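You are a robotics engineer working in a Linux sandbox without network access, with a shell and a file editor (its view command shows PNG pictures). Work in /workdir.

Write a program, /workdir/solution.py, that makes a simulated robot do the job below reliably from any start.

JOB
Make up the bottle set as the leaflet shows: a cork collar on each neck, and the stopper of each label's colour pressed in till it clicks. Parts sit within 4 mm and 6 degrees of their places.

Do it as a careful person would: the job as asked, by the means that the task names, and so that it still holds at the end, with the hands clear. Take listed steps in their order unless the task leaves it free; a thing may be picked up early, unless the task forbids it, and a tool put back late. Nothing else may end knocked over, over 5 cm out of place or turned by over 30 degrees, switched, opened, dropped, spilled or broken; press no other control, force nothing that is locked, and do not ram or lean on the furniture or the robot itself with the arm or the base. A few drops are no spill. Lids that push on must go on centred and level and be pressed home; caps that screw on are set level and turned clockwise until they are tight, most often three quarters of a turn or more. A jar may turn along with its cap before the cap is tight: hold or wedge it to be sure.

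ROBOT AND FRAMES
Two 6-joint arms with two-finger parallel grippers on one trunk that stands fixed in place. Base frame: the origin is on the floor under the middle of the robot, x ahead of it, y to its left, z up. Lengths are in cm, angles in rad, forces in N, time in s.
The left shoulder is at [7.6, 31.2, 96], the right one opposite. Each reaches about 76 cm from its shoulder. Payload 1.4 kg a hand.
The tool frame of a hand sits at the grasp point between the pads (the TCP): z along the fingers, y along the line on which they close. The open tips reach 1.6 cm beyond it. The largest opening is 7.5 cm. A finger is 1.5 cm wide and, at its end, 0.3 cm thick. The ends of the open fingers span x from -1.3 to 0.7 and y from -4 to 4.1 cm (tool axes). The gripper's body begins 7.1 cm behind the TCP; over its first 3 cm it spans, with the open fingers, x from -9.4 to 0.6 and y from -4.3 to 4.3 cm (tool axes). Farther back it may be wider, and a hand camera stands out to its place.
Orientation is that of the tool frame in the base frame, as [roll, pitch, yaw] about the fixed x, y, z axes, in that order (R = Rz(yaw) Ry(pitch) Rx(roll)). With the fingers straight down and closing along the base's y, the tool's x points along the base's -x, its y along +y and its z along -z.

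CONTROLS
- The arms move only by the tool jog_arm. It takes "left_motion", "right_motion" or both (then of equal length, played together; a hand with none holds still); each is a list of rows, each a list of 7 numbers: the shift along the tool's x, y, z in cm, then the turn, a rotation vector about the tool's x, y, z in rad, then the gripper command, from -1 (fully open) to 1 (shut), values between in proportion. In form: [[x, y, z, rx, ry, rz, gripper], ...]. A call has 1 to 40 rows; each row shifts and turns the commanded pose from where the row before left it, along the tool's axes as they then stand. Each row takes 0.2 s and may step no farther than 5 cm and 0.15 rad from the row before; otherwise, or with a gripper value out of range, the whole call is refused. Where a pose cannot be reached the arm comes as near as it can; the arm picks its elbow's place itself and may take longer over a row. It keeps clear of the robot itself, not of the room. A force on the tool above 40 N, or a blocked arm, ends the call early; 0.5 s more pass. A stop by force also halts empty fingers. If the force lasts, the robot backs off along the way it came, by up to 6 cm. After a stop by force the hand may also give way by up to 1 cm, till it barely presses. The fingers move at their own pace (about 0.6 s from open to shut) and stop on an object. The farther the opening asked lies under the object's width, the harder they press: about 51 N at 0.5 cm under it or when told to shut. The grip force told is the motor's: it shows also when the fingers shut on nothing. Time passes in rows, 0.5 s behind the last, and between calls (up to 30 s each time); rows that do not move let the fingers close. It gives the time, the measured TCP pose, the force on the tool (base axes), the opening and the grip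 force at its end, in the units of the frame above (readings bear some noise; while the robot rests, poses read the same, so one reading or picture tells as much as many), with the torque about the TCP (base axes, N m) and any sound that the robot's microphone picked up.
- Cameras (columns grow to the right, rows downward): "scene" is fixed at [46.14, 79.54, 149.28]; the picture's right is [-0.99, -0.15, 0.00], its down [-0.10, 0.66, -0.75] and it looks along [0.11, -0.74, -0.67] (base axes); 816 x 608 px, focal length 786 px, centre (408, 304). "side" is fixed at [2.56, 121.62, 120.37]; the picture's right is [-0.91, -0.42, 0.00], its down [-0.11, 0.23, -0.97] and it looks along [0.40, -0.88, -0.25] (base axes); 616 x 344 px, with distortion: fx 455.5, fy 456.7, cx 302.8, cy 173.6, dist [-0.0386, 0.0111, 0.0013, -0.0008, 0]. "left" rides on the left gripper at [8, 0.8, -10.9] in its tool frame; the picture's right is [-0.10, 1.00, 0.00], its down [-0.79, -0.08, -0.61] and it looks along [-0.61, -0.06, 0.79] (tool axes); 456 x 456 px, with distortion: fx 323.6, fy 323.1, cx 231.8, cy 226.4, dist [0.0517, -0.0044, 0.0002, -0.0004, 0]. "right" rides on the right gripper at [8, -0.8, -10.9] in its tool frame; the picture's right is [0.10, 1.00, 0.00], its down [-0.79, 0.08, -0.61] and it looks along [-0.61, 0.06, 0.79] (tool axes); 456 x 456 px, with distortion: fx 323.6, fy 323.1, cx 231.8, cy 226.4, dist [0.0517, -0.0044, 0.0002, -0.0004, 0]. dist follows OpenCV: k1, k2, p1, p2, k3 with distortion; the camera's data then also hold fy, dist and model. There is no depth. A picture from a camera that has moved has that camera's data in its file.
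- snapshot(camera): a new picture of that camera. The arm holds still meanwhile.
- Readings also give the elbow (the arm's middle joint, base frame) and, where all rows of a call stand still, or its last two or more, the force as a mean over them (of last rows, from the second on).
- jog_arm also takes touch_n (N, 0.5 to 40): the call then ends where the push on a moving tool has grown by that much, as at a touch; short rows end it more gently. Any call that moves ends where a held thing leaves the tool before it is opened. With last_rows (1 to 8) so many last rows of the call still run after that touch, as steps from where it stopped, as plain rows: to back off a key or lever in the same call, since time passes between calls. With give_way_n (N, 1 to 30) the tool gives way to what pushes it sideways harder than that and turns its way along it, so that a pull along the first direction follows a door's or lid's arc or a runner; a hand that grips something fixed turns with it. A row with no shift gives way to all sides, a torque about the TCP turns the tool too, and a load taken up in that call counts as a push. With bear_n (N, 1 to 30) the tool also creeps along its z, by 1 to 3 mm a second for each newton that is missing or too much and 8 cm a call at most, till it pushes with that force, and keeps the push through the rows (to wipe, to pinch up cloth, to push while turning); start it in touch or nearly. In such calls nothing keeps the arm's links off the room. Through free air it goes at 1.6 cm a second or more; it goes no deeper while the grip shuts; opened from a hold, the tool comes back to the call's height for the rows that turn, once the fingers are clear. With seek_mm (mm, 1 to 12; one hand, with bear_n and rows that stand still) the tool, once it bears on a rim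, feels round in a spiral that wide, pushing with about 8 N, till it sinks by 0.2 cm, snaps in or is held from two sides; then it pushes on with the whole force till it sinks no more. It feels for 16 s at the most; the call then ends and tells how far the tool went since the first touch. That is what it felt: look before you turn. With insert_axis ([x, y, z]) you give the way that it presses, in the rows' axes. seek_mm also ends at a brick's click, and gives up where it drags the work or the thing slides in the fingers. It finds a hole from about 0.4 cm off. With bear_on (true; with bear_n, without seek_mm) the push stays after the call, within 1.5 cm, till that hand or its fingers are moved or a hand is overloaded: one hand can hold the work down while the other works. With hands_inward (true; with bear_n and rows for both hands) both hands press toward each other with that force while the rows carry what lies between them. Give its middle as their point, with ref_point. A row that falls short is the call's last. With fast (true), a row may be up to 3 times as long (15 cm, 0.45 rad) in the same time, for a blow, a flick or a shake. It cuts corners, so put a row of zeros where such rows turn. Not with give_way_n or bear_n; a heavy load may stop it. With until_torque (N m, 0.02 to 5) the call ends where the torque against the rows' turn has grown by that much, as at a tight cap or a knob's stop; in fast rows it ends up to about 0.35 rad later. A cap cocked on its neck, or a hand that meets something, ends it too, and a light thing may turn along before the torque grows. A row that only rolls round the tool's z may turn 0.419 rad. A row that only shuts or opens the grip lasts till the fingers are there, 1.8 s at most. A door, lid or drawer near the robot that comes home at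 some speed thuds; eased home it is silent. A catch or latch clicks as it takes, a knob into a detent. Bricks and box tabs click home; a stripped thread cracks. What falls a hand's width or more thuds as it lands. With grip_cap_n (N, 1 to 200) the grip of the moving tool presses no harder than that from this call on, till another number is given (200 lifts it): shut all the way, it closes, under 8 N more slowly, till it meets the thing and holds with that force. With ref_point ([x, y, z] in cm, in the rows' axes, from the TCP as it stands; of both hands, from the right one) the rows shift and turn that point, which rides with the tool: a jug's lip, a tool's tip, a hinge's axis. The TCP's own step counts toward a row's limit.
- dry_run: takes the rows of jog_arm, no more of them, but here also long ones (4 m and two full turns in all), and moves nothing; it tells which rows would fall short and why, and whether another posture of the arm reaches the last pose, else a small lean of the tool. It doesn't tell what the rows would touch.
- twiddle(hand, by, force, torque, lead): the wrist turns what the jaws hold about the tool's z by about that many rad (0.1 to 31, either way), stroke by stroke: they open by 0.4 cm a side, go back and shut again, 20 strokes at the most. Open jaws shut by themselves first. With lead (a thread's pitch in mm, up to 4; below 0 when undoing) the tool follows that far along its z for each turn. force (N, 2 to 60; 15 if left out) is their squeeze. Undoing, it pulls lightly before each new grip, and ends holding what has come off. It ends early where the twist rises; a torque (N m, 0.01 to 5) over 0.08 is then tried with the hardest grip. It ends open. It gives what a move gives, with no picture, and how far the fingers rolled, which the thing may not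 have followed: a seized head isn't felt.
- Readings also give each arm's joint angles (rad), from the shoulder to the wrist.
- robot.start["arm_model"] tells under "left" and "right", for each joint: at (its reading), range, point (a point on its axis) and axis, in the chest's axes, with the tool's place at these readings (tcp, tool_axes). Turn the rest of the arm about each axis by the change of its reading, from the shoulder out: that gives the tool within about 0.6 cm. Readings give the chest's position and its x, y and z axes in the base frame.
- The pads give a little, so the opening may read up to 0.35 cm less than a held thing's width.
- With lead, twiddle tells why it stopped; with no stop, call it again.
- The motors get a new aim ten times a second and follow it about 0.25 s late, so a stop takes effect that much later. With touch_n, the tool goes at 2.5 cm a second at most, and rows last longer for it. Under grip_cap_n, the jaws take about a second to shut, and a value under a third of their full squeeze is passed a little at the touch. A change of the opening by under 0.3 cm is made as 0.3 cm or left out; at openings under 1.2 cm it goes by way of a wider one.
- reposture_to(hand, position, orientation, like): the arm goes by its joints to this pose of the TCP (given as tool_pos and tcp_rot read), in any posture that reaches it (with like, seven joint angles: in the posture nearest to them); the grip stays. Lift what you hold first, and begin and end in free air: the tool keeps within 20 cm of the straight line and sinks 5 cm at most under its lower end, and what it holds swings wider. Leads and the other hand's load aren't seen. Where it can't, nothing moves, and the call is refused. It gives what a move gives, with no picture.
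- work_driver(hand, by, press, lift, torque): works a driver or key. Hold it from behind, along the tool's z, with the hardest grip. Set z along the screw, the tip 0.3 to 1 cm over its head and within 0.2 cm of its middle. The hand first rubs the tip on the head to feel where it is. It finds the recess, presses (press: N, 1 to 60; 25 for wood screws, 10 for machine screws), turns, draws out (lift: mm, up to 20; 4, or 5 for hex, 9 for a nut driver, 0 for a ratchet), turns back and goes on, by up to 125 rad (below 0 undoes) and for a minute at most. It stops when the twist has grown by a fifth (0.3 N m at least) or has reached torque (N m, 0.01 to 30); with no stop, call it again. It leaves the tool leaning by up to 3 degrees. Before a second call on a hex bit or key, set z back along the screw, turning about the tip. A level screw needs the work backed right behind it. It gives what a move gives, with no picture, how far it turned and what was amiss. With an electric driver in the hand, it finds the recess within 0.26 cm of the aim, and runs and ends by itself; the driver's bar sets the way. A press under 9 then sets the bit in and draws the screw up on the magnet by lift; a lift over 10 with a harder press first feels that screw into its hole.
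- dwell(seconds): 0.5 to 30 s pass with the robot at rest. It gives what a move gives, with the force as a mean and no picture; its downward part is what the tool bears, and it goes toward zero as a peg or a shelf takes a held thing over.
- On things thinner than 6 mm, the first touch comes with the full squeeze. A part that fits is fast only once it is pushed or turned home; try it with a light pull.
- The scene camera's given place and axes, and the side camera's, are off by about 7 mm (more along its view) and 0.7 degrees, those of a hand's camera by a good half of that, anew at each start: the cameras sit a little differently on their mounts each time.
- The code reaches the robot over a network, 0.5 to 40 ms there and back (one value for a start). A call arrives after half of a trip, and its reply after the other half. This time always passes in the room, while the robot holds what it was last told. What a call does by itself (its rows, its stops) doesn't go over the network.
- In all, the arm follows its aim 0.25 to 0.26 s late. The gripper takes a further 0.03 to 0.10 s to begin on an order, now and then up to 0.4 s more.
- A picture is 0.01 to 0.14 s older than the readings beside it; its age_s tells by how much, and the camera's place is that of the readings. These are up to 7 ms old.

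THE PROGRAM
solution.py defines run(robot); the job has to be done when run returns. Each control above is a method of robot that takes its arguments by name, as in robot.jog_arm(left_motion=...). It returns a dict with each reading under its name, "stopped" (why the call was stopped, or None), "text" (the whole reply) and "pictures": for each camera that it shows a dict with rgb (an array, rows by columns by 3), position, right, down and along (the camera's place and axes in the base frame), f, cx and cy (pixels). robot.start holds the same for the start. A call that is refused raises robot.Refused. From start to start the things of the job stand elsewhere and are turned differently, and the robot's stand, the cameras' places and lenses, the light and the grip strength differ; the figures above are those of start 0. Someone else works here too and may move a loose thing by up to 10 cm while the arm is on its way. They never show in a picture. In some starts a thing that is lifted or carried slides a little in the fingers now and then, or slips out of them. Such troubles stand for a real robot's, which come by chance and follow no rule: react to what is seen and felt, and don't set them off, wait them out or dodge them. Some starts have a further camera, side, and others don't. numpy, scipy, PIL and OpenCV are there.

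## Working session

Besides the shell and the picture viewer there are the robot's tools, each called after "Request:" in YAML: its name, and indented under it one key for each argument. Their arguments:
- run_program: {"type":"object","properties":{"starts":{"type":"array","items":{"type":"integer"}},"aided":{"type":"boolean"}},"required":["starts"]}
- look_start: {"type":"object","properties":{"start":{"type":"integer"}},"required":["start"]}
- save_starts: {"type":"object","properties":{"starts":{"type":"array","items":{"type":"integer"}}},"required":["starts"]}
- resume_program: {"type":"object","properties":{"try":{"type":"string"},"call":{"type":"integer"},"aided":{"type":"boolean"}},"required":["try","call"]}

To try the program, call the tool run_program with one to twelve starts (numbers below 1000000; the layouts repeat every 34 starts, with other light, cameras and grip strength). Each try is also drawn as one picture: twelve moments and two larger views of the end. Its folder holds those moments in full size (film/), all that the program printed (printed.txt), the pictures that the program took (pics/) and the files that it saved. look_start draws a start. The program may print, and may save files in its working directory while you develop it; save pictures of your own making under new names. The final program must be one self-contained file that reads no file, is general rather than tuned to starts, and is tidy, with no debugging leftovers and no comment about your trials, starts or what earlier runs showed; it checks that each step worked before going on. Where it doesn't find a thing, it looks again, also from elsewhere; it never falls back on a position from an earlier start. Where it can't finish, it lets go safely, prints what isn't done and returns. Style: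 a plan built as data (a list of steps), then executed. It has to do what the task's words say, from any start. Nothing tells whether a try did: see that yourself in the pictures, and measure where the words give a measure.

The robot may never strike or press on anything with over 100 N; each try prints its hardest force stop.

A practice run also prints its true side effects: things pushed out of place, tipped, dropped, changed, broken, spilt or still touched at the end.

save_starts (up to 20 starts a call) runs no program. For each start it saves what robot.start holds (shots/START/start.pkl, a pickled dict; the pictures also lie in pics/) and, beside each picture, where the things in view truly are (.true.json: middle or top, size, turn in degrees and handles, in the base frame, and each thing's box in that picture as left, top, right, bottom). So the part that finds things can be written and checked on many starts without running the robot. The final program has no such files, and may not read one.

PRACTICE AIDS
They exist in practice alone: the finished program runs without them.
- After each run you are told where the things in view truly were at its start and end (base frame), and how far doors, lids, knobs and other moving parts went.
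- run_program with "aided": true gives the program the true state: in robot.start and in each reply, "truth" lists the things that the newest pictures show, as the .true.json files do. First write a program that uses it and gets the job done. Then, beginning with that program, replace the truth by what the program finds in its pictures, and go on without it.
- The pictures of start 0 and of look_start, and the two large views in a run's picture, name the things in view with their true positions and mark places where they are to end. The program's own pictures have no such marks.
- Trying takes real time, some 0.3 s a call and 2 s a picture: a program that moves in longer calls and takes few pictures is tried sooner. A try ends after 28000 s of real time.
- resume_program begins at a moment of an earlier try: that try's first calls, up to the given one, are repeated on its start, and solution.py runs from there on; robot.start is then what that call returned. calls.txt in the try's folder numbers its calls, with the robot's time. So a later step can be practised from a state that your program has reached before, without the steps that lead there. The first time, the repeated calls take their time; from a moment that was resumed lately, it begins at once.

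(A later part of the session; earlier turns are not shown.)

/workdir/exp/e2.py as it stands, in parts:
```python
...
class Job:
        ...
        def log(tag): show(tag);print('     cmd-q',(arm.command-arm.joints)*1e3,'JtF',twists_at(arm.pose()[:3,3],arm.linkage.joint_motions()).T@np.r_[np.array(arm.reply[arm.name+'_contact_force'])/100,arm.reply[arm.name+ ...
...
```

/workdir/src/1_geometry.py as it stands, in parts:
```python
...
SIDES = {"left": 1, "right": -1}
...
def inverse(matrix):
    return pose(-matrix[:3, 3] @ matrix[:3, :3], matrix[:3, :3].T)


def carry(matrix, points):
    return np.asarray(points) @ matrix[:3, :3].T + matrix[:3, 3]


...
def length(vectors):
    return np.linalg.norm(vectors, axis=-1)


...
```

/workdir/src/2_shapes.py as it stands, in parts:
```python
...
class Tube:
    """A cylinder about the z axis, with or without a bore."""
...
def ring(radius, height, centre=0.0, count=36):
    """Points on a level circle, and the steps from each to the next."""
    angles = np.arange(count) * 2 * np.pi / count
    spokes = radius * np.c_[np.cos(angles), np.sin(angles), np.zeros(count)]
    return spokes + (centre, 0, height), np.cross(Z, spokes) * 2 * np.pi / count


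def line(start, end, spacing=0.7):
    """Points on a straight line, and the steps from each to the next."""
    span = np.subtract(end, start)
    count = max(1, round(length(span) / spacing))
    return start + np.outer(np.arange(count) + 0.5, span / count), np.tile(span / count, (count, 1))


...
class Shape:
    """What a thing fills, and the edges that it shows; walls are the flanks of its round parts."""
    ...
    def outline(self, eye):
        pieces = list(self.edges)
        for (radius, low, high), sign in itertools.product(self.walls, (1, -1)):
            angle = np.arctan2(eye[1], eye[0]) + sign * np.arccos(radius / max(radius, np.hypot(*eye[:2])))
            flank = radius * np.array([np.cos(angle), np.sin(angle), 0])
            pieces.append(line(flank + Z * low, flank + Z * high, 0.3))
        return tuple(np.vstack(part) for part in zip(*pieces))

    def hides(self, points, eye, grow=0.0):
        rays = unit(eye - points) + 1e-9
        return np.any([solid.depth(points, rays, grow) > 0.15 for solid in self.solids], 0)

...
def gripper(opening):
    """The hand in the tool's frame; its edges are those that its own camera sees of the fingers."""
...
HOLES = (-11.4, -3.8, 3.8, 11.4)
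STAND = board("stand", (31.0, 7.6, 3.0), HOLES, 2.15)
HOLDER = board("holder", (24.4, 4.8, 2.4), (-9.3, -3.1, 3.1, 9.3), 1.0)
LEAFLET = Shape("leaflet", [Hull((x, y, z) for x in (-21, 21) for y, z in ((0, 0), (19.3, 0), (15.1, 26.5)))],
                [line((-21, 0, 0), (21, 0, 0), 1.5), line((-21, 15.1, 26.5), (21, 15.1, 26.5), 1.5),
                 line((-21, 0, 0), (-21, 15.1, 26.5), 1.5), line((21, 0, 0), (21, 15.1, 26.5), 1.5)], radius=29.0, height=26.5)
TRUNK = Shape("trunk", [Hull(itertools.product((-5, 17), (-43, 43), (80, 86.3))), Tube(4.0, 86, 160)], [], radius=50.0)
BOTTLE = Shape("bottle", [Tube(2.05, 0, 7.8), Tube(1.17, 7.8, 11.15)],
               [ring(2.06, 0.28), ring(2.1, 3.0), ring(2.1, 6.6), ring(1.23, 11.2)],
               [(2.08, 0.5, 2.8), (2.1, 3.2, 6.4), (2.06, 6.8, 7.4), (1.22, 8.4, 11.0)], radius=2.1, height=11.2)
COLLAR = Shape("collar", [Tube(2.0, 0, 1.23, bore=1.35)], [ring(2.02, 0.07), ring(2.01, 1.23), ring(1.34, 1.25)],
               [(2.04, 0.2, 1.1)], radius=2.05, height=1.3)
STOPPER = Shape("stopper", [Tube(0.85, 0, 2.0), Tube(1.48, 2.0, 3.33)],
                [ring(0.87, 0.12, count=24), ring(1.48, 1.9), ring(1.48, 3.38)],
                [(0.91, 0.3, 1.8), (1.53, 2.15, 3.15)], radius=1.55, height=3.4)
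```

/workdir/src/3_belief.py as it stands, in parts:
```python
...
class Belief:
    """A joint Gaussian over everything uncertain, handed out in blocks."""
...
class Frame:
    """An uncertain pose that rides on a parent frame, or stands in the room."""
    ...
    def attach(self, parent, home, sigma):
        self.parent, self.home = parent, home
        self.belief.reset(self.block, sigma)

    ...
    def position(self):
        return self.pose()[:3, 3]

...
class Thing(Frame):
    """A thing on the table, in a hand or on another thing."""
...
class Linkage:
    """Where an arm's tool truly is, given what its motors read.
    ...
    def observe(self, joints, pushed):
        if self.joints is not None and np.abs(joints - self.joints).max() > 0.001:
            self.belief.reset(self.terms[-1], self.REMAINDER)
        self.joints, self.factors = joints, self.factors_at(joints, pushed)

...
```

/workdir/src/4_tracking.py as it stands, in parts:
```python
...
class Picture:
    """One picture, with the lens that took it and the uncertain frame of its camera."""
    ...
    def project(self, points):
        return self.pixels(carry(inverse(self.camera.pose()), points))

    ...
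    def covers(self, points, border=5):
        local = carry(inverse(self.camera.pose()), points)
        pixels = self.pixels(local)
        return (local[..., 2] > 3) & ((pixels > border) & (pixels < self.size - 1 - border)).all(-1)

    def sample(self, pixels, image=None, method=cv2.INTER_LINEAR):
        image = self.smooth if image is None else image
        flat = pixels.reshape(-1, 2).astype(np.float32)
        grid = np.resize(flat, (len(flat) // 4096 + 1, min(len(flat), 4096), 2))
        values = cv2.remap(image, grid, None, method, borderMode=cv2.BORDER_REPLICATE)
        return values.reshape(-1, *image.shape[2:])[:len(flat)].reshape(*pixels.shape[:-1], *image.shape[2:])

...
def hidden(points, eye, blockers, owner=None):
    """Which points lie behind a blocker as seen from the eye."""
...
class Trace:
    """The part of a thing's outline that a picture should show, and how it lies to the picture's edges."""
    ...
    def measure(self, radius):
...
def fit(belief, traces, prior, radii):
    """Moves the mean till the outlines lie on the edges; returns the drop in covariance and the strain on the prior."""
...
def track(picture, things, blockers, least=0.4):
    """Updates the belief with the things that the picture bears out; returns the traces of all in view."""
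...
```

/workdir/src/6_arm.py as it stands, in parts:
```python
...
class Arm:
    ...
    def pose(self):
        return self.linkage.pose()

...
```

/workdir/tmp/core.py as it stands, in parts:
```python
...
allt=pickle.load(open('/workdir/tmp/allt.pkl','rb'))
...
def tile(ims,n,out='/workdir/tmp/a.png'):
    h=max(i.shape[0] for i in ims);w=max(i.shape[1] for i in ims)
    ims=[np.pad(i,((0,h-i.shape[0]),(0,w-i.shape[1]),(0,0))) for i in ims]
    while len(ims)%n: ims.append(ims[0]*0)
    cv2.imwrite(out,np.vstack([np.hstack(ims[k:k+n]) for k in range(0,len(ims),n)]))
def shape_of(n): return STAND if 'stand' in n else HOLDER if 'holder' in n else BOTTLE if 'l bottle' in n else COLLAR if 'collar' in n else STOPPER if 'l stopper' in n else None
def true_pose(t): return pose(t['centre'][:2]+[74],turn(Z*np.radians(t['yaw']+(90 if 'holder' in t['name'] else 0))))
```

```bash
cd /workdir
export OMP_NUM_THREADS=1 OPENBLAS_NUM_THREADS=1; cat > tmp/c1.py <<'E'
from core import *
L=pickle.load(open('/workdir/runs/011_start11/log.pkl','rb'));print([(e['n'],e['tag']) for e in L if e['tag']!='hover']);print(L[10]['truth'][:3]);print({t['name']:t['size'] for t in allt[0]})
ims=[]
for n in(9,23,27,46):
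    e=L[n-1];ims.append(cv2.resize(np.asarray(e['pic']['rgb'])[60:380,70:390,::-1],None,fx=2,fy=2,interpolation=cv2.INTER_CUBIC))
tile(ims,2)
D=pickle.load(open('/workdir/runs/006_start0/log.pkl','rb'));print(type(D),len(D),D[0].keys() if isinstance(D[0],dict) else D[0][0])
E
cd tmp && python3 c1.py; cat t1.py
```

```text
[(1, 'survey'), (2, 'survey'), (3, 'survey'), (4, 'survey'), (5, 'perch'), (6, 'pregrasp'), (7, 'lifted'), (8, 'carry'), (23, 'in'), (24, 'done'), (25, 'perch'), (26, 'pregrasp'), (27, 'lifted'), (28, 'carry'), (43, 'in'), (44, 'done'), (45, 'perch'), (46, 'pregrasp'), (47, 'lifted'), (48, 'carry'), (63, 'in'), (64, 'done')]
[{'name': 'bottle stand', 'centre': [43.6, 20.4, 75.5], 'size': [31.0, 7.6, 3.0], 'yaw': -88.0, 'tilt': 0, 'foot_top_z': [74.0, 77.0]}, {'name': 'green trial bottle', 'centre': [32.2, 35.5, 79.6], 'size': [4.2, 4.2, 11.2], 'yaw': -21.0, 'tilt': 0, 'foot_top_z': [74.0, 85.2]}, {'name': 'cork neck collar', 'centre': [32.1, 4.8, 74.6], 'size': [4.1, 4.1, 1.3], 'yaw': -8.0, 'tilt': 0, 'foot_top_z': [74.0, 75.3]}]
{'bottle stand': [31.0, 7.6, 3.0], 'green trial bottle': [4.2, 4.2, 11.2], 'cork neck collar': [4.1, 4.1, 1.3], 'brown trial bottle': [4.2, 4.2, 11.2], 'blue trial bottle': [4.2, 4.2, 11.2], 'clear trial bottle': [4.2, 4.2, 11.2], 'red trial stopper': [3.2, 3.2, 3.4], 'black trial stopper': [3.2, 3.2, 3.4], 'white trial stopper': [3.2, 3.2, 3.4], 'yellow trial stopper': [3.2, 3.2, 3.4]}
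<class 'list'> 106 dict_keys(['kind', 'h', 'qc', 'qm', 'r'])
from core import *
ims=[];SUP={}
for st in map(int,sys.argv[1:]):
    L=pickle.load(open(f'../runs/006_start{st}/log.pkl','rb'));b=Belief();rng=np.random.default_rng(0)
    A={h:Linkage(b,s) for h,s in SIDES.items()};C={};G={}
    for h,s in SIDES.items():
        u,_,v=np.linalg.svd(np.array([[-.0975*s,-.787,-.609],[.995,-.077*s,-.060*s],[0,-.612,.791]]))
        C[h]=Frame(b,A[h],pose((8,.78*s,-10.9),u@v),[.27,.25,.36,.005,.005,.005]);G[h]=Thing(b,gripper(7.5));G[h].attach(A[h],np.eye(4),np.zeros(6))
    T=[]
    for t in allt[st]:
        if shape_of(t['name']) and not t['tilt']:
            th=Thing(b,shape_of(t['name']),t['name'].split()[0]);th.true=true_pose(t);th.attach(None,shifted(th.true,np.r_[rng.normal(0,.25,2),0]),[.3,.3,0,0,0,.02*(th.shape in(STAND,HOLDER))]);T.append(th)
    t0=time.time();n=0;seen=set()
    for e in L:
        if e['kind']!='pic' or e['cam'] not in SIDES: continue
        h=e['h'];A[h].observe(e['qm'],np.tanh((e['qc']-e['qm'])/.004));p=Picture(e['pic'],C[h]);before=A[h].pose()
        if h not in seen: f=track(p,[G[h]],[]);seen.add(h);print('fingers',f[G[h]].support,b.mean[C[h].block],np.sqrt(np.diag(b.cov))[C[h].block])
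        tr=track(p,T,T+[G[h]]);n+=1;d=inverse(before)@A[h].pose()
        print(h,'jump %.2f cm %.2f deg'%(length(d[:3,3]),np.degrees(length(turn_vector(d[:3,:3])))),' '.join('%s%.2f'%(t.name[:2]+t.shape.name[0],x.support) for t,x in tr.items())) if len(sys.argv)<3 else None
        for t,x in tr.items(): SUP.setdefault(t.name,[]).append(x.support)
        if n%5==0: ims.append(overlay(p,tr.values(),1.4))
    err=np.array([t.position()-t.true[:3,3] for t in T])[:,:2];print(st,'time',(time.time()-t0)/n,'err mean',err.mean(0),'sd',err.std(0))
for k,v in SUP.items(): print(k,len(v),np.percentile(v,[2,10,50,90]))
tile(ims[:6],3)
```

View /workdir/tmp/a.png

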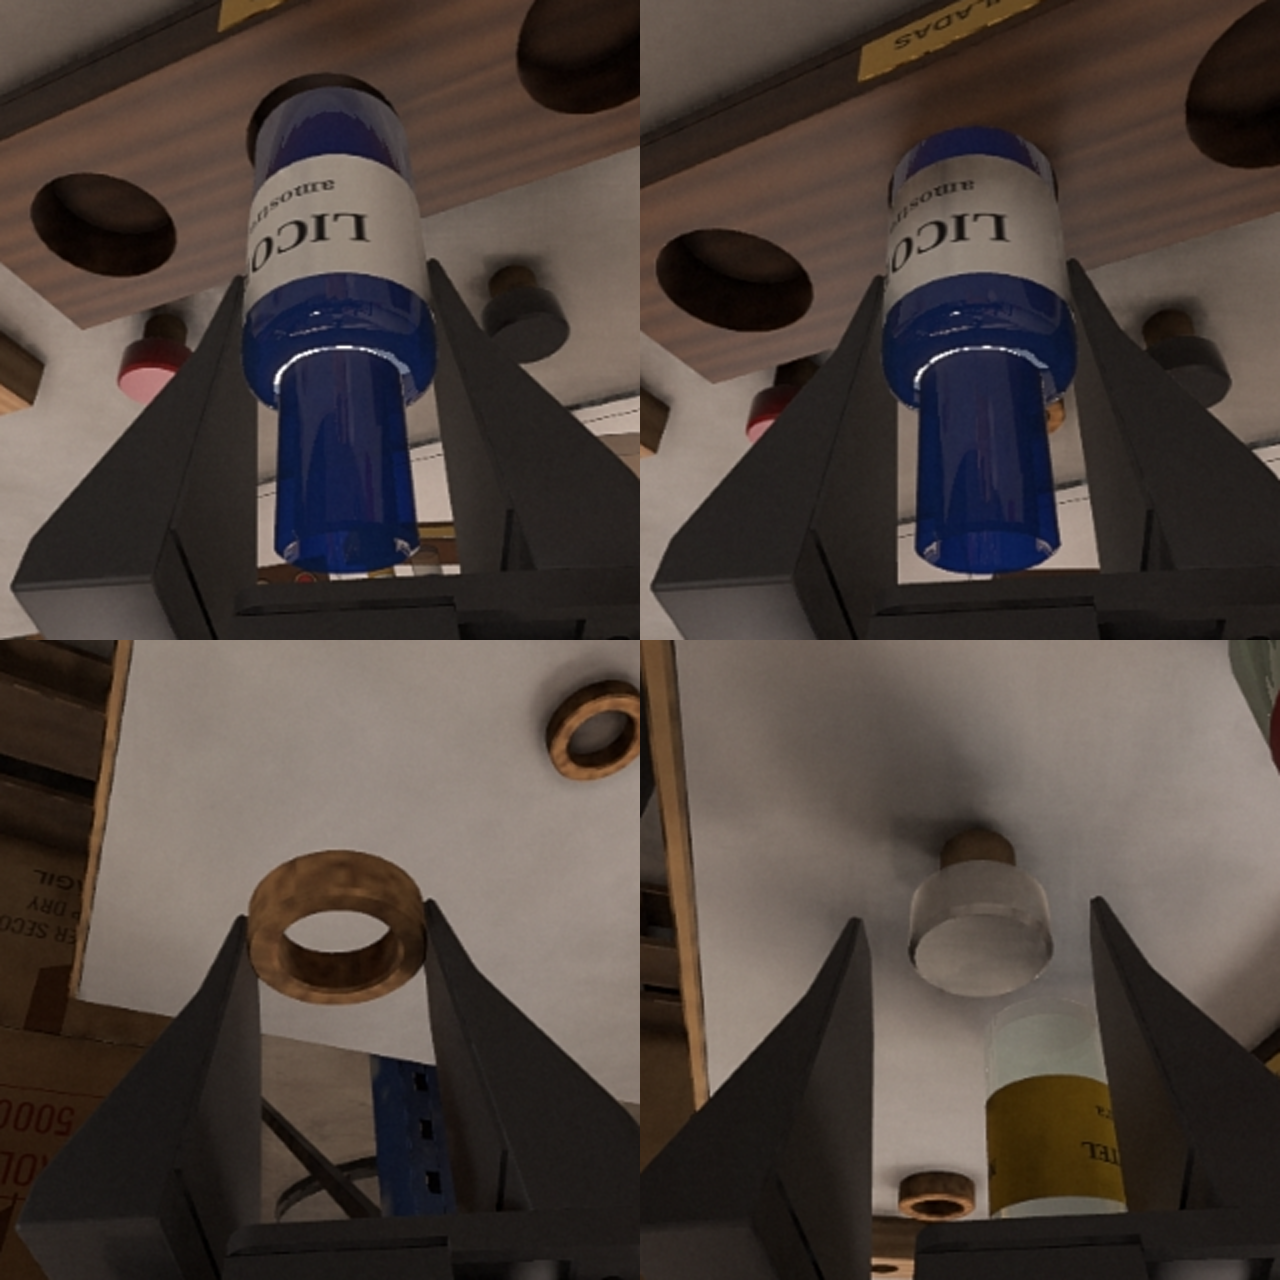

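```bash
cd /workdir/tmp && export OMP_NUM_THREADS=1 OPENBLAS_NUM_THREADS=1; cat > ba.py <<'E'
from core import *
import os
P0=dict(b0r=2.06,b0z=.28,b1r=2.1,b1z=3.,b2r=2.1,b2z=6.6,b3r=1.23,b3z=11.2,bw0=2.08,bw1=2.1,bw2=2.06,bw3=1.22,
 c0r=2.02,c0z=.07,c1r=2.01,c1z=1.23,c2r=1.34,c2z=1.25,c3r=1.34,c3z=.03,cw=2.04,s0r=.87,s0z=.12,s1r=1.48,s1z=1.9,s2r=1.48,s2z=3.38,sw0=.91,sw1=1.53,
 Sx=15.5,Sy=3.8,Sz=3.,Sr=2.15,Shz=3.,Sp=7.6,Sbx=15.5,Sby=3.8,Hx=12.2,Hy=2.4,Hz=2.4,Hr=1.,Hhz=2.4,Hp=6.2,Hbx=12.2,Hby=2.4,px=0.)
def brd(p,k,old):
    e=[ring(p[k+'r'],p[k+'hz'],c*p[k+'p']) for c in(-1.5,-.5,.5,1.5)];x0,y0=P0[k+'x']-.31,P0[k+'y']-.31
    for s,(x,y,z) in itertools.product((1,-1),((p[k+'bx'],p[k+'by'],.05),(p[k+'x'],p[k+'y'],p[k+'z']))): e+=[line((-x0,s*y,z),(x0,s*y,z)),line((s*x,-y0,z),(s*x,y0,z))]
    return Shape(old.name,old.solids,e,[],old.radius,old.height)
def shapes(p):
    R=lambda k,n=36:ring(p[k+'r'],p[k+'z'],count=n)
    return dict(bottle=Shape('bottle',BOTTLE.solids,[R('b0'),R('b1'),R('b2'),R('b3')],[(p['bw0'],.5,2.8),(p['bw1'],3.2,6.4),(p['bw2'],6.8,7.4),(p['bw3'],8.4,11.)],2.1,11.2),
     collar=Shape('collar',COLLAR.solids,[R('c0'),R('c1'),R('c2'),R('c3')],[(p['cw'],.2,1.1)],2.05,1.3),
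     stopper=Shape('stopper',STOPPER.solids,[R('s0',24),R('s1'),R('s2')],[(p['sw0'],.3,1.75),(p['sw1'],2.15,3.15)],1.55,3.4),stand=brd(p,'S',STAND),holder=brd(p,'H',HOLDER))
def data():
    for run in sys.argv[1:]:
        L=pickle.load(open(f'../runs/{run}/log.pkl','rb'));last=None
        for e in L:
            if e['tag']=='hover' and last=='hover' and e['n']%4: continue
            last=e['tag']
            if run=='009_start26' and e['n']>30: break
            if run=='011_start4' and e['n']>68: break
            yield e
p=dict(P0);K=list(p);D=list(data());print(len(D))
for it in range(4):
    S=shapes(p);dS=[shapes({**p,k:p[k]+1e-4}) for k in K];H=np.zeros((len(K),)*2);g=np.zeros(len(K));res={};cnt=np.zeros(len(K))
    for e in D:
        b=Belief();cam=Frame(b,None,e['cam'],[1,1,1,.03,.03,.03]);pic=Picture(e['pic'],cam);T=[];hand=Thing(b,gripper(e['width']));hand.attach(cam,inverse(e['cam'])@e['tool'],np.zeros(6));free=[]
        for n,c,P,held in e['things']:
            if n not in S: continue
            th=Thing(b,S[n],c);cand=[t for t in e['truth'] if n in t['name'].split()[-1] and t['foot_top_z'][0]<74.05 and t['tilt']==0 and length(np.array(t['centre'][:2])-P[:2,3])<.6]
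            if held: th.attach(cam,inverse(e['cam'])@P,[.5,.5,.5,.05,.05,.05])
            elif cand and P[2,3]<74.1: th.attach(None,pose(cand[0]['centre'][:2]+[74],P[:3,:3]),[.03,.03,0,0,0,.005*(n in('stand','holder'))])
            else: th.attach(None,P,[.3,.3,.3 if P[2,3]>74.1 else 0,.02,.02,0])
            T.append(th)
        bl=T+[hand];tr=[t for t in(Trace(pic,th,bl) for th in T) if len(t.points)>12]
        if not tr: continue
        prior=b.mean.copy();fit(b,tr,prior,(3,2));tr=[t for t in tr if t.measure(2)>.45]
        if not tr: continue
        fit(b,tr,prior,(2,2));A=[];Bm=[];r=[];w=[]
        for t in tr:
            t.measure(2);Pl=t.thing.pose();eye=carry(inverse(Pl),cam.position());n=t.thing.shape.name;all0=S[n].outline(eye)[0]
            idx=length(t.points[:,None]-all0[None]).argmin(1);J=np.zeros((len(idx),len(K)))
            for j,k in enumerate(K):
                if k[0]=={'bottle':'b','collar':'c','stopper':'s','stand':'S','holder':'H'}[n]: J[:,j]=(t.across[:,:3]*((dS[j][n].outline(eye)[0]-all0)[idx]/1e-4@Pl[:3,:3].T)).sum(1)
            nrm=t.along[:,::-1]*(-1,1);q=t.pixels+nrm*t.offsets[:,None];a,c=(pic.sample(q+s*1.5*nrm).mean(1) for s in(1,-1));J[:,-1]=np.tanh(3*(a-c)/(a+c+10))
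            rr=t.offsets-J[:,-1]*p['px'];A.append(t.across@t.motions);Bm.append(J);r.append(rr);w.append(t.weights*t.sharpness/(1+(rr/.5)**2)/.4**2)
        A,Bm,r,w=np.vstack(A),np.vstack(Bm),np.concatenate(r),np.concatenate(w);sd=np.sqrt(np.diag(b.cov));u=sd>0;A=A[:,u]*sd[u];x0=(b.mean-prior)[u]/sd[u]
        AA=np.linalg.inv((A.T*w)@A+np.eye(u.sum()));AB=(A.T*w)@Bm;H+=(Bm.T*w)@Bm-AB.T@AA@AB;g+=(Bm.T*w)@r-AB.T@AA@((A.T*w)@r-x0);res.setdefault('r',[]).append(r[w>1])
    sig=np.array([1e-4 if k=='px' and os.environ.get('NOPX') else .03 if k!='px' else .5 for k in K]);C=np.linalg.inv(H+np.diag(sig**-2));d=C@(g-np.array([p[k]-P0[k] for k in K])/sig**2)
    for k,v in zip(K,d): p[k]+=v
    print(it,np.concatenate(res['r']).std(),np.abs(d).max())
print(' '.join('%s %.3f(%+.0f±%.0f)'%(k,p[k],(p[k]-P0[k])*1e3,s*1e3) for k,s in zip(K,np.sqrt(np.diag(C)))))
E
(NOPX=1 python3 ba.py 009_start11 009_start26 011_start11 011_start4 > o1.txt &) ; python3 ba.py 009_start11 009_start26 011_start11 011_start4; sleep 5; cat o1.txt
```

```text
150
0 0.339254062735617 0.06084873175527766
1 0.27536581849522795 0.03411866198392243
2 0.26491986598380457 0.01406221412068311
3 0.26324053167343703 0.01083141161705836
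b0r 2.093(+33±2) b0z 0.285(+5±8) b1r 2.122(+22±1) b1z 2.991(-9±7) b2r 2.100(-0±2) b2z 6.558(-42±7) b3r 1.268(+38±1) b3z 11.185(-15±7) bw0 2.088(+8±1) bw1 2.113(+13±1) bw2 2.069(+9±2) bw3 1.254(+34±1) c0r 2.055(+35±2) c0z 0.118(+48±6) c1r 2.038(+28±1) c1z 1.245(+15±5) c2r 1.376(+36±1) c2z 1.237(-13±5) c3r 1.399(+59±5) c3z 0.068(+38±8) cw 2.056(+16±2) s0r 0.930(+60±2) s0z 0.167(+47±6) s1r 1.504(+24±2) s1z 1.891(-9±6) s2r 1.449(-31±1) s2z 3.407(+27±5) sw0 0.943(+33±2) sw1 1.559(+29±2) Sx 15.473(-27±4) Sy 3.781(-19±1) Sz 3.006(+6±4) Sr 2.192(+42±1) Shz 2.999(-1±4) Sp 7.594(-6±2) Sbx 15.463(-37±13) Sby 3.799(-1±2) Hx 12.201(+1±4) Hy 2.381(-19±1) Hz 2.401(+1±5) Hr 1.052(+52±1) Hhz 2.412(+12±5) Hp 6.206(+6±2) Hbx 12.214(+14±7) Hby 2.407(+7±5) px -0.114(-114±5)
150
0 0.339254062735617 0.037575635747780715
1 0.2764043615514313 0.018524747716315553
2 0.26510342209692217 0.009951698628548942
3 0.2634325380043729 0.00947445138774198
b0r 2.090(+30±2) b0z 0.289(+9±8) b1r 2.119(+19±1) b1z 2.990(-10±7) b2r 2.094(-6±2) b2z 6.554(-46±7) b3r 1.264(+34±1) b3z 11.173(-27±7) bw0 2.085(+5±1) bw1 2.112(+12±1) bw2 2.063(+3±2) bw3 1.250(+30±1) c0r 2.048(+28±1) c0z 0.117(+47±6) c1r 2.038(+28±1) c1z 1.236(+6±5) c2r 1.368(+28±1) c2z 1.233(-17±5) c3r 1.398(+58±5) c3z 0.073(+43±8) cw 2.050(+10±2) s0r 0.924(+54±2) s0z 0.169(+49±6) s1r 1.491(+11±2) s1z 1.875(-25±6) s2r 1.450(-30±1) s2z 3.396(+16±5) sw0 0.935(+25±2) sw1 1.553(+23±2) Sx 15.474(-26±4) Sy 3.783(-17±1) Sz 2.990(-10±4) Sr 2.185(+35±1) Shz 2.988(-12±4) Sp 7.594(-6±2) Sbx 15.456(-44±14) Sby 3.797(-3±2) Hx 12.205(+5±4) Hy 2.387(-13±1) Hz 2.387(-13±4) Hr 1.041(+41±1) Hhz 2.405(+5±5) Hp 6.205(+5±2) Hbx 12.211(+11±7) Hby 2.403(+3±5) px -0.000(-0±0)
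```

```bash
cd /workdir && export OMP_NUM_THREADS=1 OPENBLAS_NUM_THREADS=1; python3 - <<'E'
s=open('src/2_shapes.py').read()
a=s.index('BOTTLE = Shape')
s=s[:a]+'''BOTTLE = Shape("bottle", [Tube(2.05, 0, 7.75), Tube(1.2, 7.75, 11.15)],
               [ring(2.09, 0.29), ring(2.12, 3.0), ring(2.1, 6.56), ring(1.265, 11.18)],
               [(2.09, 0.5, 2.8), (2.115, 3.2, 6.4), (2.065, 6.8, 7.4), (1.25, 8.4, 11.0)], radius=2.1, height=11.2)
COLLAR = Shape("collar", [Tube(2.02, 0.1, 1.22, bore=1.4)],
               [ring(2.05, 0.12), ring(2.04, 1.24), ring(1.37, 1.24), ring(1.4, 0.07)],
               [(2.05, 0.2, 1.1)], radius=2.05, height=1.3)
STOPPER = Shape("stopper", [Tube(0.9, 0.1, 2.0), Tube(1.47, 2.0, 3.35)],
                [ring(0.925, 0.17, count=24), ring(1.5, 1.88), ring(1.45, 3.4)],
                [(0.94, 0.3, 1.75), (1.555, 2.15, 3.15)], radius=1.56, height=3.4)


'''
s=s.replace('(31.0, 7.6, 3.0), HOLES, 2.15','(30.95, 7.57, 3.0), HOLES, 2.19').replace('(24.4, 4.8, 2.4), (-9.3, -3.1, 3.1, 9.3), 1.0','(24.4, 4.78, 2.4), (-9.3, -3.1, 3.1, 9.3), 1.05')
open('src/2_shapes.py','w').write(s)
E
cat > tmp/mkset.py <<'E'
# dataset of pictures with calibrated camera pose and truth: list of dict(start,cam,pic,pose,hand=(pose,width)|None,truth)
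from core import *
from t3 import scenepic
out=[]
def world(b,st,sig=.03):
    T=[]
    for t in allt[st]:
        if shape_of(t['name']) and not t['tilt']: th=Thing(b,shape_of(t['name']));th.attach(None,true_pose(t),[sig,sig,0,0,0,.005*(th.shape in(STAND,HOLDER))]);T.append(th)
    return T
def fixed(st,d,name,tag):
    b=Belief();u,_,v=np.linalg.svd(np.c_[d['right'],d['down'],d['along']]);c=Frame(b,None,pose(d['position'],u@v),[.7]*3+[.01]*3);p=Picture(d,c);T=world(b,st);track(p,T,T)
    out.append(dict(start=st,cam=name,tag=tag,pic=d,pose=c.pose(),given=c.home,hand=None))
for st in range(40):
    s=pickle.load(open(f'../shots/{st}/start.pkl','rb'))
    for n in('scene','side'):
        if n in s['pictures']: fixed(st,s['pictures'][n],n,'start')
for st in(0,1,3,4,6,12,22):
    L=pickle.load(open(f'../runs/006_start{st}/log.pkl','rb'));b=Belief();A={h:Linkage(b,s) for h,s in SIDES.items()};C={};G={};T=world(b,st)
    for h,s in SIDES.items():
        u,_,v=np.linalg.svd(np.array([[-.0975*s,-.787,-.609],[.995,-.077*s,-.060*s],[0,-.612,.791]]))
        C[h]=Frame(b,A[h],pose((8,.78*s,-10.9),u@v),[.27,.25,.36,.005,.005,.005]);G[h]=Thing(b,gripper(7.5));G[h].attach(A[h],np.eye(4),np.zeros(6))
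    seen=set()
    for e in L:
        if e['kind']!='pic': continue
        if e['cam'] not in SIDES: fixed(st,e['pic'],e['cam'],'parked');continue
        h=e['h'];A[h].observe(e['qm'],np.tanh((e['qc']-e['qm'])/.004));p=Picture(e['pic'],C[h])
        if h not in seen: track(p,[G[h]],[]);seen.add(h)
        tr=track(p,T,T+[G[h]])
        if sum(t.support>.5 for t in tr.values())>=2: out.append(dict(start=st,cam=h,tag='hand',pic=e['pic'],pose=C[h].pose(),hand=(A[h].pose(),7.5)))
for run,st in(('009_start11',11),('011_start11',11),('011_start4',4)):
    for e in pickle.load(open(f'../runs/{run}/log.pkl','rb'))[:6]: out.append(dict(start=st,cam='left',tag='hand',pic=e['pic'],pose=e['cam'],hand=(e['tool'],e['width'])))
pickle.dump(out,open('set.pkl','wb'));print(len(out),{k:sum(e['cam']==k for e in out) for k in('scene','side','left','right')})
E
cd tmp; python3 mkset.py
cat > col.py <<'E'
from core import *
D=pickle.load(open('set.pkl','rb'));S={};crops={}
def white(p):
    g=np.stack(np.meshgrid(np.arange(25,70,1.),np.arange(-50,55,1.),[74.]),-1).reshape(-1,3);c=p.sample(p.project(g[p.covers(g)]));l=np.log(c+4)
    c=c[np.ptp(l,axis=1)<.45];c=c[c.sum(1)>np.percentile(c.sum(1),50)];return np.median(c,0)
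def feat(c,w): l=np.log((c/w+.05)/1.05);return np.c_[l[:,0]-l[:,1],l[:,2]-l[:,1],np.log((c/w).mean(1)+.05)]
W=[]
for e in D:
    b=Belief();p=Picture(e['pic'],Frame(b,None,e['pose']));w=white(p);W.append(w);T=[];eye=e['pose'][:3,3]
    for t in allt[e['start']]:
        sh=shape_of(t['name']) or LEAFLET;th=Thing(b,sh,t['name'].split()[0]);th.attach(None,true_pose(t)@pose((0,-9.65*(sh is LEAFLET),0)),np.zeros(6));th.t=t;T.append(th)
    bl=list(T)
    if e['hand']: h=Thing(b,gripper(e['hand'][1]));h.attach(None,e['hand'][0],np.zeros(6));bl.append(h)
    for th in T:
        if th.t['tilt'] and th.shape is not LEAFLET: continue
        d=eye-th.position();a=np.arctan2(d[1],d[0])
        def side(r,zs): return np.array([[r*np.cos(a+f),r*np.sin(a+f),z] for f in(-.8,-.4,0,.4,.8) for z in zs])+th.position()
        def loc(x): return carry(th.pose(),x)
        if th.shape is BOTTLE: Q={'label':side(2.12,(3.6,4.8,6)),'neck':side(1.25,(8.6,9.5,10.4)),'base':side(2.1,(.9,1.6,2.3))}
        elif th.shape is STOPPER: Q={'side':side(1.56,(2.3,2.7,3.)),'top':loc(ring(.8,3.4,count=8)[0]),'shank':side(.94,(.4,.7))}
        elif th.shape is COLLAR: Q={'side':side(2.05,(.4,.9)),'top':loc(ring(1.7,1.3,count=12)[0])}
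        elif th.shape is STAND: Q={'top':loc([(x,y,3.01) for x in np.linspace(-14,14,9) for y in(-3,3)]),'hole':loc([(x+dx,dy,3.01) for x in HOLES for dx in(-1,1) for dy in(-1,1)]),'plate':loc([(x,-3.85,z) for x in np.linspace(-4,4,9) for z in(1.2,1.8)]),'back':loc([(x,3.85,z) for x in np.linspace(-4,4,9) for z in(1.2,1.8)])}
        elif th.shape is HOLDER: Q={'top':loc([(x,y,2.41) for x in np.linspace(-11,11,9) for y in(-1.7,1.7)])}
        else: continue
        for k,q in Q.items():
            ok=p.covers(q)&~hidden(q,eye,[x for x in bl if x is not th])&~th.shape.hides(carry(inverse(th.pose()),q),carry(inverse(th.pose()),eye))
            if ok.mean()>.7: S.setdefault((th.name,k),[]).append(np.r_[np.median(feat(p.sample(p.project(q[ok])),w),0),{'scene':0,'side':1}.get(e['cam'],2)])
np.set_printoptions(precision=2)
print('white',np.percentile(W,[2,50,98],axis=0).ravel())
for k,v in sorted(S.items()):
    v=np.array(v);print('%-16s %-6s'%k,'%3d'%len(v),' | '.join(' '.join('%5.2f'%x for x in np.percentile(v[:,j],[3,20,50,80,97])) for j in range(3)))
E
python3 col.py
```

```text
326 {'scene': 47, 'side': 40, 'left': 128, 'right': 111}
white [122.83 119.16 107.83 176.66 167.59 158.72 250.45 239.66 222.97]
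black stopper    shank  169  0.03  0.11  0.15  0.19  0.23 | -0.29 -0.25 -0.20 -0.13 -0.02 | -1.63 -1.46 -1.22 -0.77 -0.44
black stopper    side   171 -0.01  0.02  0.03  0.06  0.11 | -0.08 -0.05 -0.03 -0.01  0.01 | -1.75 -1.57 -1.44 -1.20 -0.74
black stopper    top    168 -0.02  0.00  0.02  0.04  0.07 | -0.03 -0.00  0.01  0.02  0.04 | -1.52 -1.31 -1.10 -0.62  0.08
blue bottle      base   177 -0.16 -0.09 -0.05 -0.02  0.02 |  0.12  0.21  0.31  0.43  0.54 | -1.22 -1.09 -0.94 -0.79 -0.57
blue bottle      label  175 -0.01  0.00  0.01  0.03  0.07 | -0.07 -0.04 -0.03 -0.01 -0.00 | -0.69 -0.53 -0.36 -0.03  0.23
blue bottle      neck   170 -0.25 -0.16 -0.08 -0.03  0.00 |  0.23  0.36  0.44  0.55  0.72 | -1.53 -1.35 -1.21 -1.02 -0.82
bottle stand     back    62  0.04  0.08  0.20  0.22  0.29 | -0.27 -0.19 -0.16 -0.06 -0.01 | -1.72 -1.65 -1.27 -0.92 -0.54
bottle stand     hole   170  0.18  0.29  0.32  0.36  0.42 | -0.34 -0.30 -0.23 -0.17 -0.10 | -2.53 -2.41 -2.16 -1.76 -1.33
bottle stand     plate  102  0.12  0.15  0.17  0.19  0.21 | -0.59 -0.54 -0.48 -0.35 -0.14 | -1.12 -0.99 -0.66 -0.34 -0.11
bottle stand     top    171  0.05  0.11  0.21  0.28  0.30 | -0.28 -0.25 -0.15 -0.06 -0.02 | -0.90 -0.82 -0.66 -0.40 -0.18
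brown bottle     base   150  0.08  0.12  0.21  0.28  0.37 | -0.24 -0.14 -0.09 -0.05 -0.04 | -1.36 -1.20 -1.03 -0.86 -0.70
brown bottle     label  153  0.00  0.02  0.05  0.07  0.10 | -0.09 -0.04 -0.02  0.00  0.02 | -1.94 -1.83 -1.64 -1.38 -1.27
brown bottle     neck   159  0.16  0.23  0.33  0.43  0.59 | -0.59 -0.33 -0.21 -0.12 -0.08 | -1.64 -1.47 -1.30 -1.16 -1.04
clear bottle     base   126 -0.06 -0.05 -0.04 -0.02  0.00 | -0.06 -0.05 -0.04 -0.03 -0.00 | -0.42 -0.31 -0.22 -0.13  0.11
clear bottle     label  128  0.16  0.20  0.22  0.23  0.27 | -1.47 -1.28 -1.15 -1.05 -0.75 | -1.04 -0.88 -0.74 -0.28 -0.14
clear bottle     neck   136 -0.08 -0.06 -0.04 -0.02  0.01 | -0.09 -0.07 -0.06 -0.04 -0.02 | -0.67 -0.48 -0.27 -0.14 -0.02
cork collar      side   609  0.15  0.24  0.27  0.29  0.33 | -0.45 -0.39 -0.34 -0.29 -0.12 | -1.68 -1.43 -1.22 -0.84 -0.39
cork collar      top    630  0.10  0.17  0.22  0.25  0.28 | -0.37 -0.33 -0.28 -0.19 -0.09 | -0.71 -0.44 -0.32 -0.24 -0.14
green bottle     base   156 -0.27 -0.21 -0.12 -0.06 -0.02 | -0.35 -0.29 -0.20 -0.13 -0.07 | -1.42 -1.31 -1.08 -0.91 -0.76
green bottle     label  160  0.68  0.85  0.94  1.11  1.19 | -0.06 -0.05 -0.02  0.00  0.03 | -1.47 -1.33 -1.11 -0.82 -0.63
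green bottle     neck   158 -0.41 -0.27 -0.20 -0.12 -0.06 | -0.58 -0.40 -0.31 -0.21 -0.12 | -1.60 -1.46 -1.30 -1.17 -0.94
red stopper      shank  170  0.09  0.13  0.16  0.18  0.22 | -0.27 -0.22 -0.18 -0.13 -0.03 | -1.55 -1.35 -1.14 -0.76 -0.30
red stopper      side   182  0.25  0.48  0.60  0.68  0.78 | -0.07 -0.04 -0.01  0.00  0.02 | -1.43 -1.26 -1.09 -0.86 -0.47
red stopper      top    183  0.10  0.29  0.81  1.18  1.32 | -0.00  0.01  0.03  0.05  0.08 | -0.91 -0.72 -0.57 -0.17  0.16
stopper holder   top    125  0.04  0.13  0.20  0.23  0.24 | -0.37 -0.35 -0.28 -0.16 -0.06 | -0.29 -0.23 -0.19 -0.11  0.02
white stopper    shank  156  0.02  0.11  0.14  0.18  0.20 | -0.28 -0.23 -0.18 -0.12 -0.02 | -1.64 -1.32 -1.10 -0.57 -0.27
white stopper    side   157  0.00  0.01  0.02  0.04  0.08 | -0.08 -0.06 -0.04 -0.03 -0.01 | -0.88 -0.58 -0.49 -0.25  0.12
white stopper    top    154 -0.07 -0.03  0.00  0.01  0.02 | -0.03 -0.02 -0.02  0.01  0.08 | -0.04  0.13  0.21  0.28  0.40
yellow stopper   shank  150  0.10  0.14  0.16  0.19  0.26 | -0.35 -0.26 -0.22 -0.18 -0.12 | -1.82 -1.52 -1.24 -0.89 -0.35
yellow stopper   side   156  0.18  0.20  0.22  0.23  0.26 | -0.95 -0.82 -0.73 -0.65 -0.48 | -1.28 -1.03 -0.86 -0.66 -0.26
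yellow stopper   top    152 -0.00  0.12  0.19  0.23  0.25 | -1.58 -1.33 -0.90 -0.36 -0.14 | -0.55 -0.29 -0.18 -0.05  0.30
```

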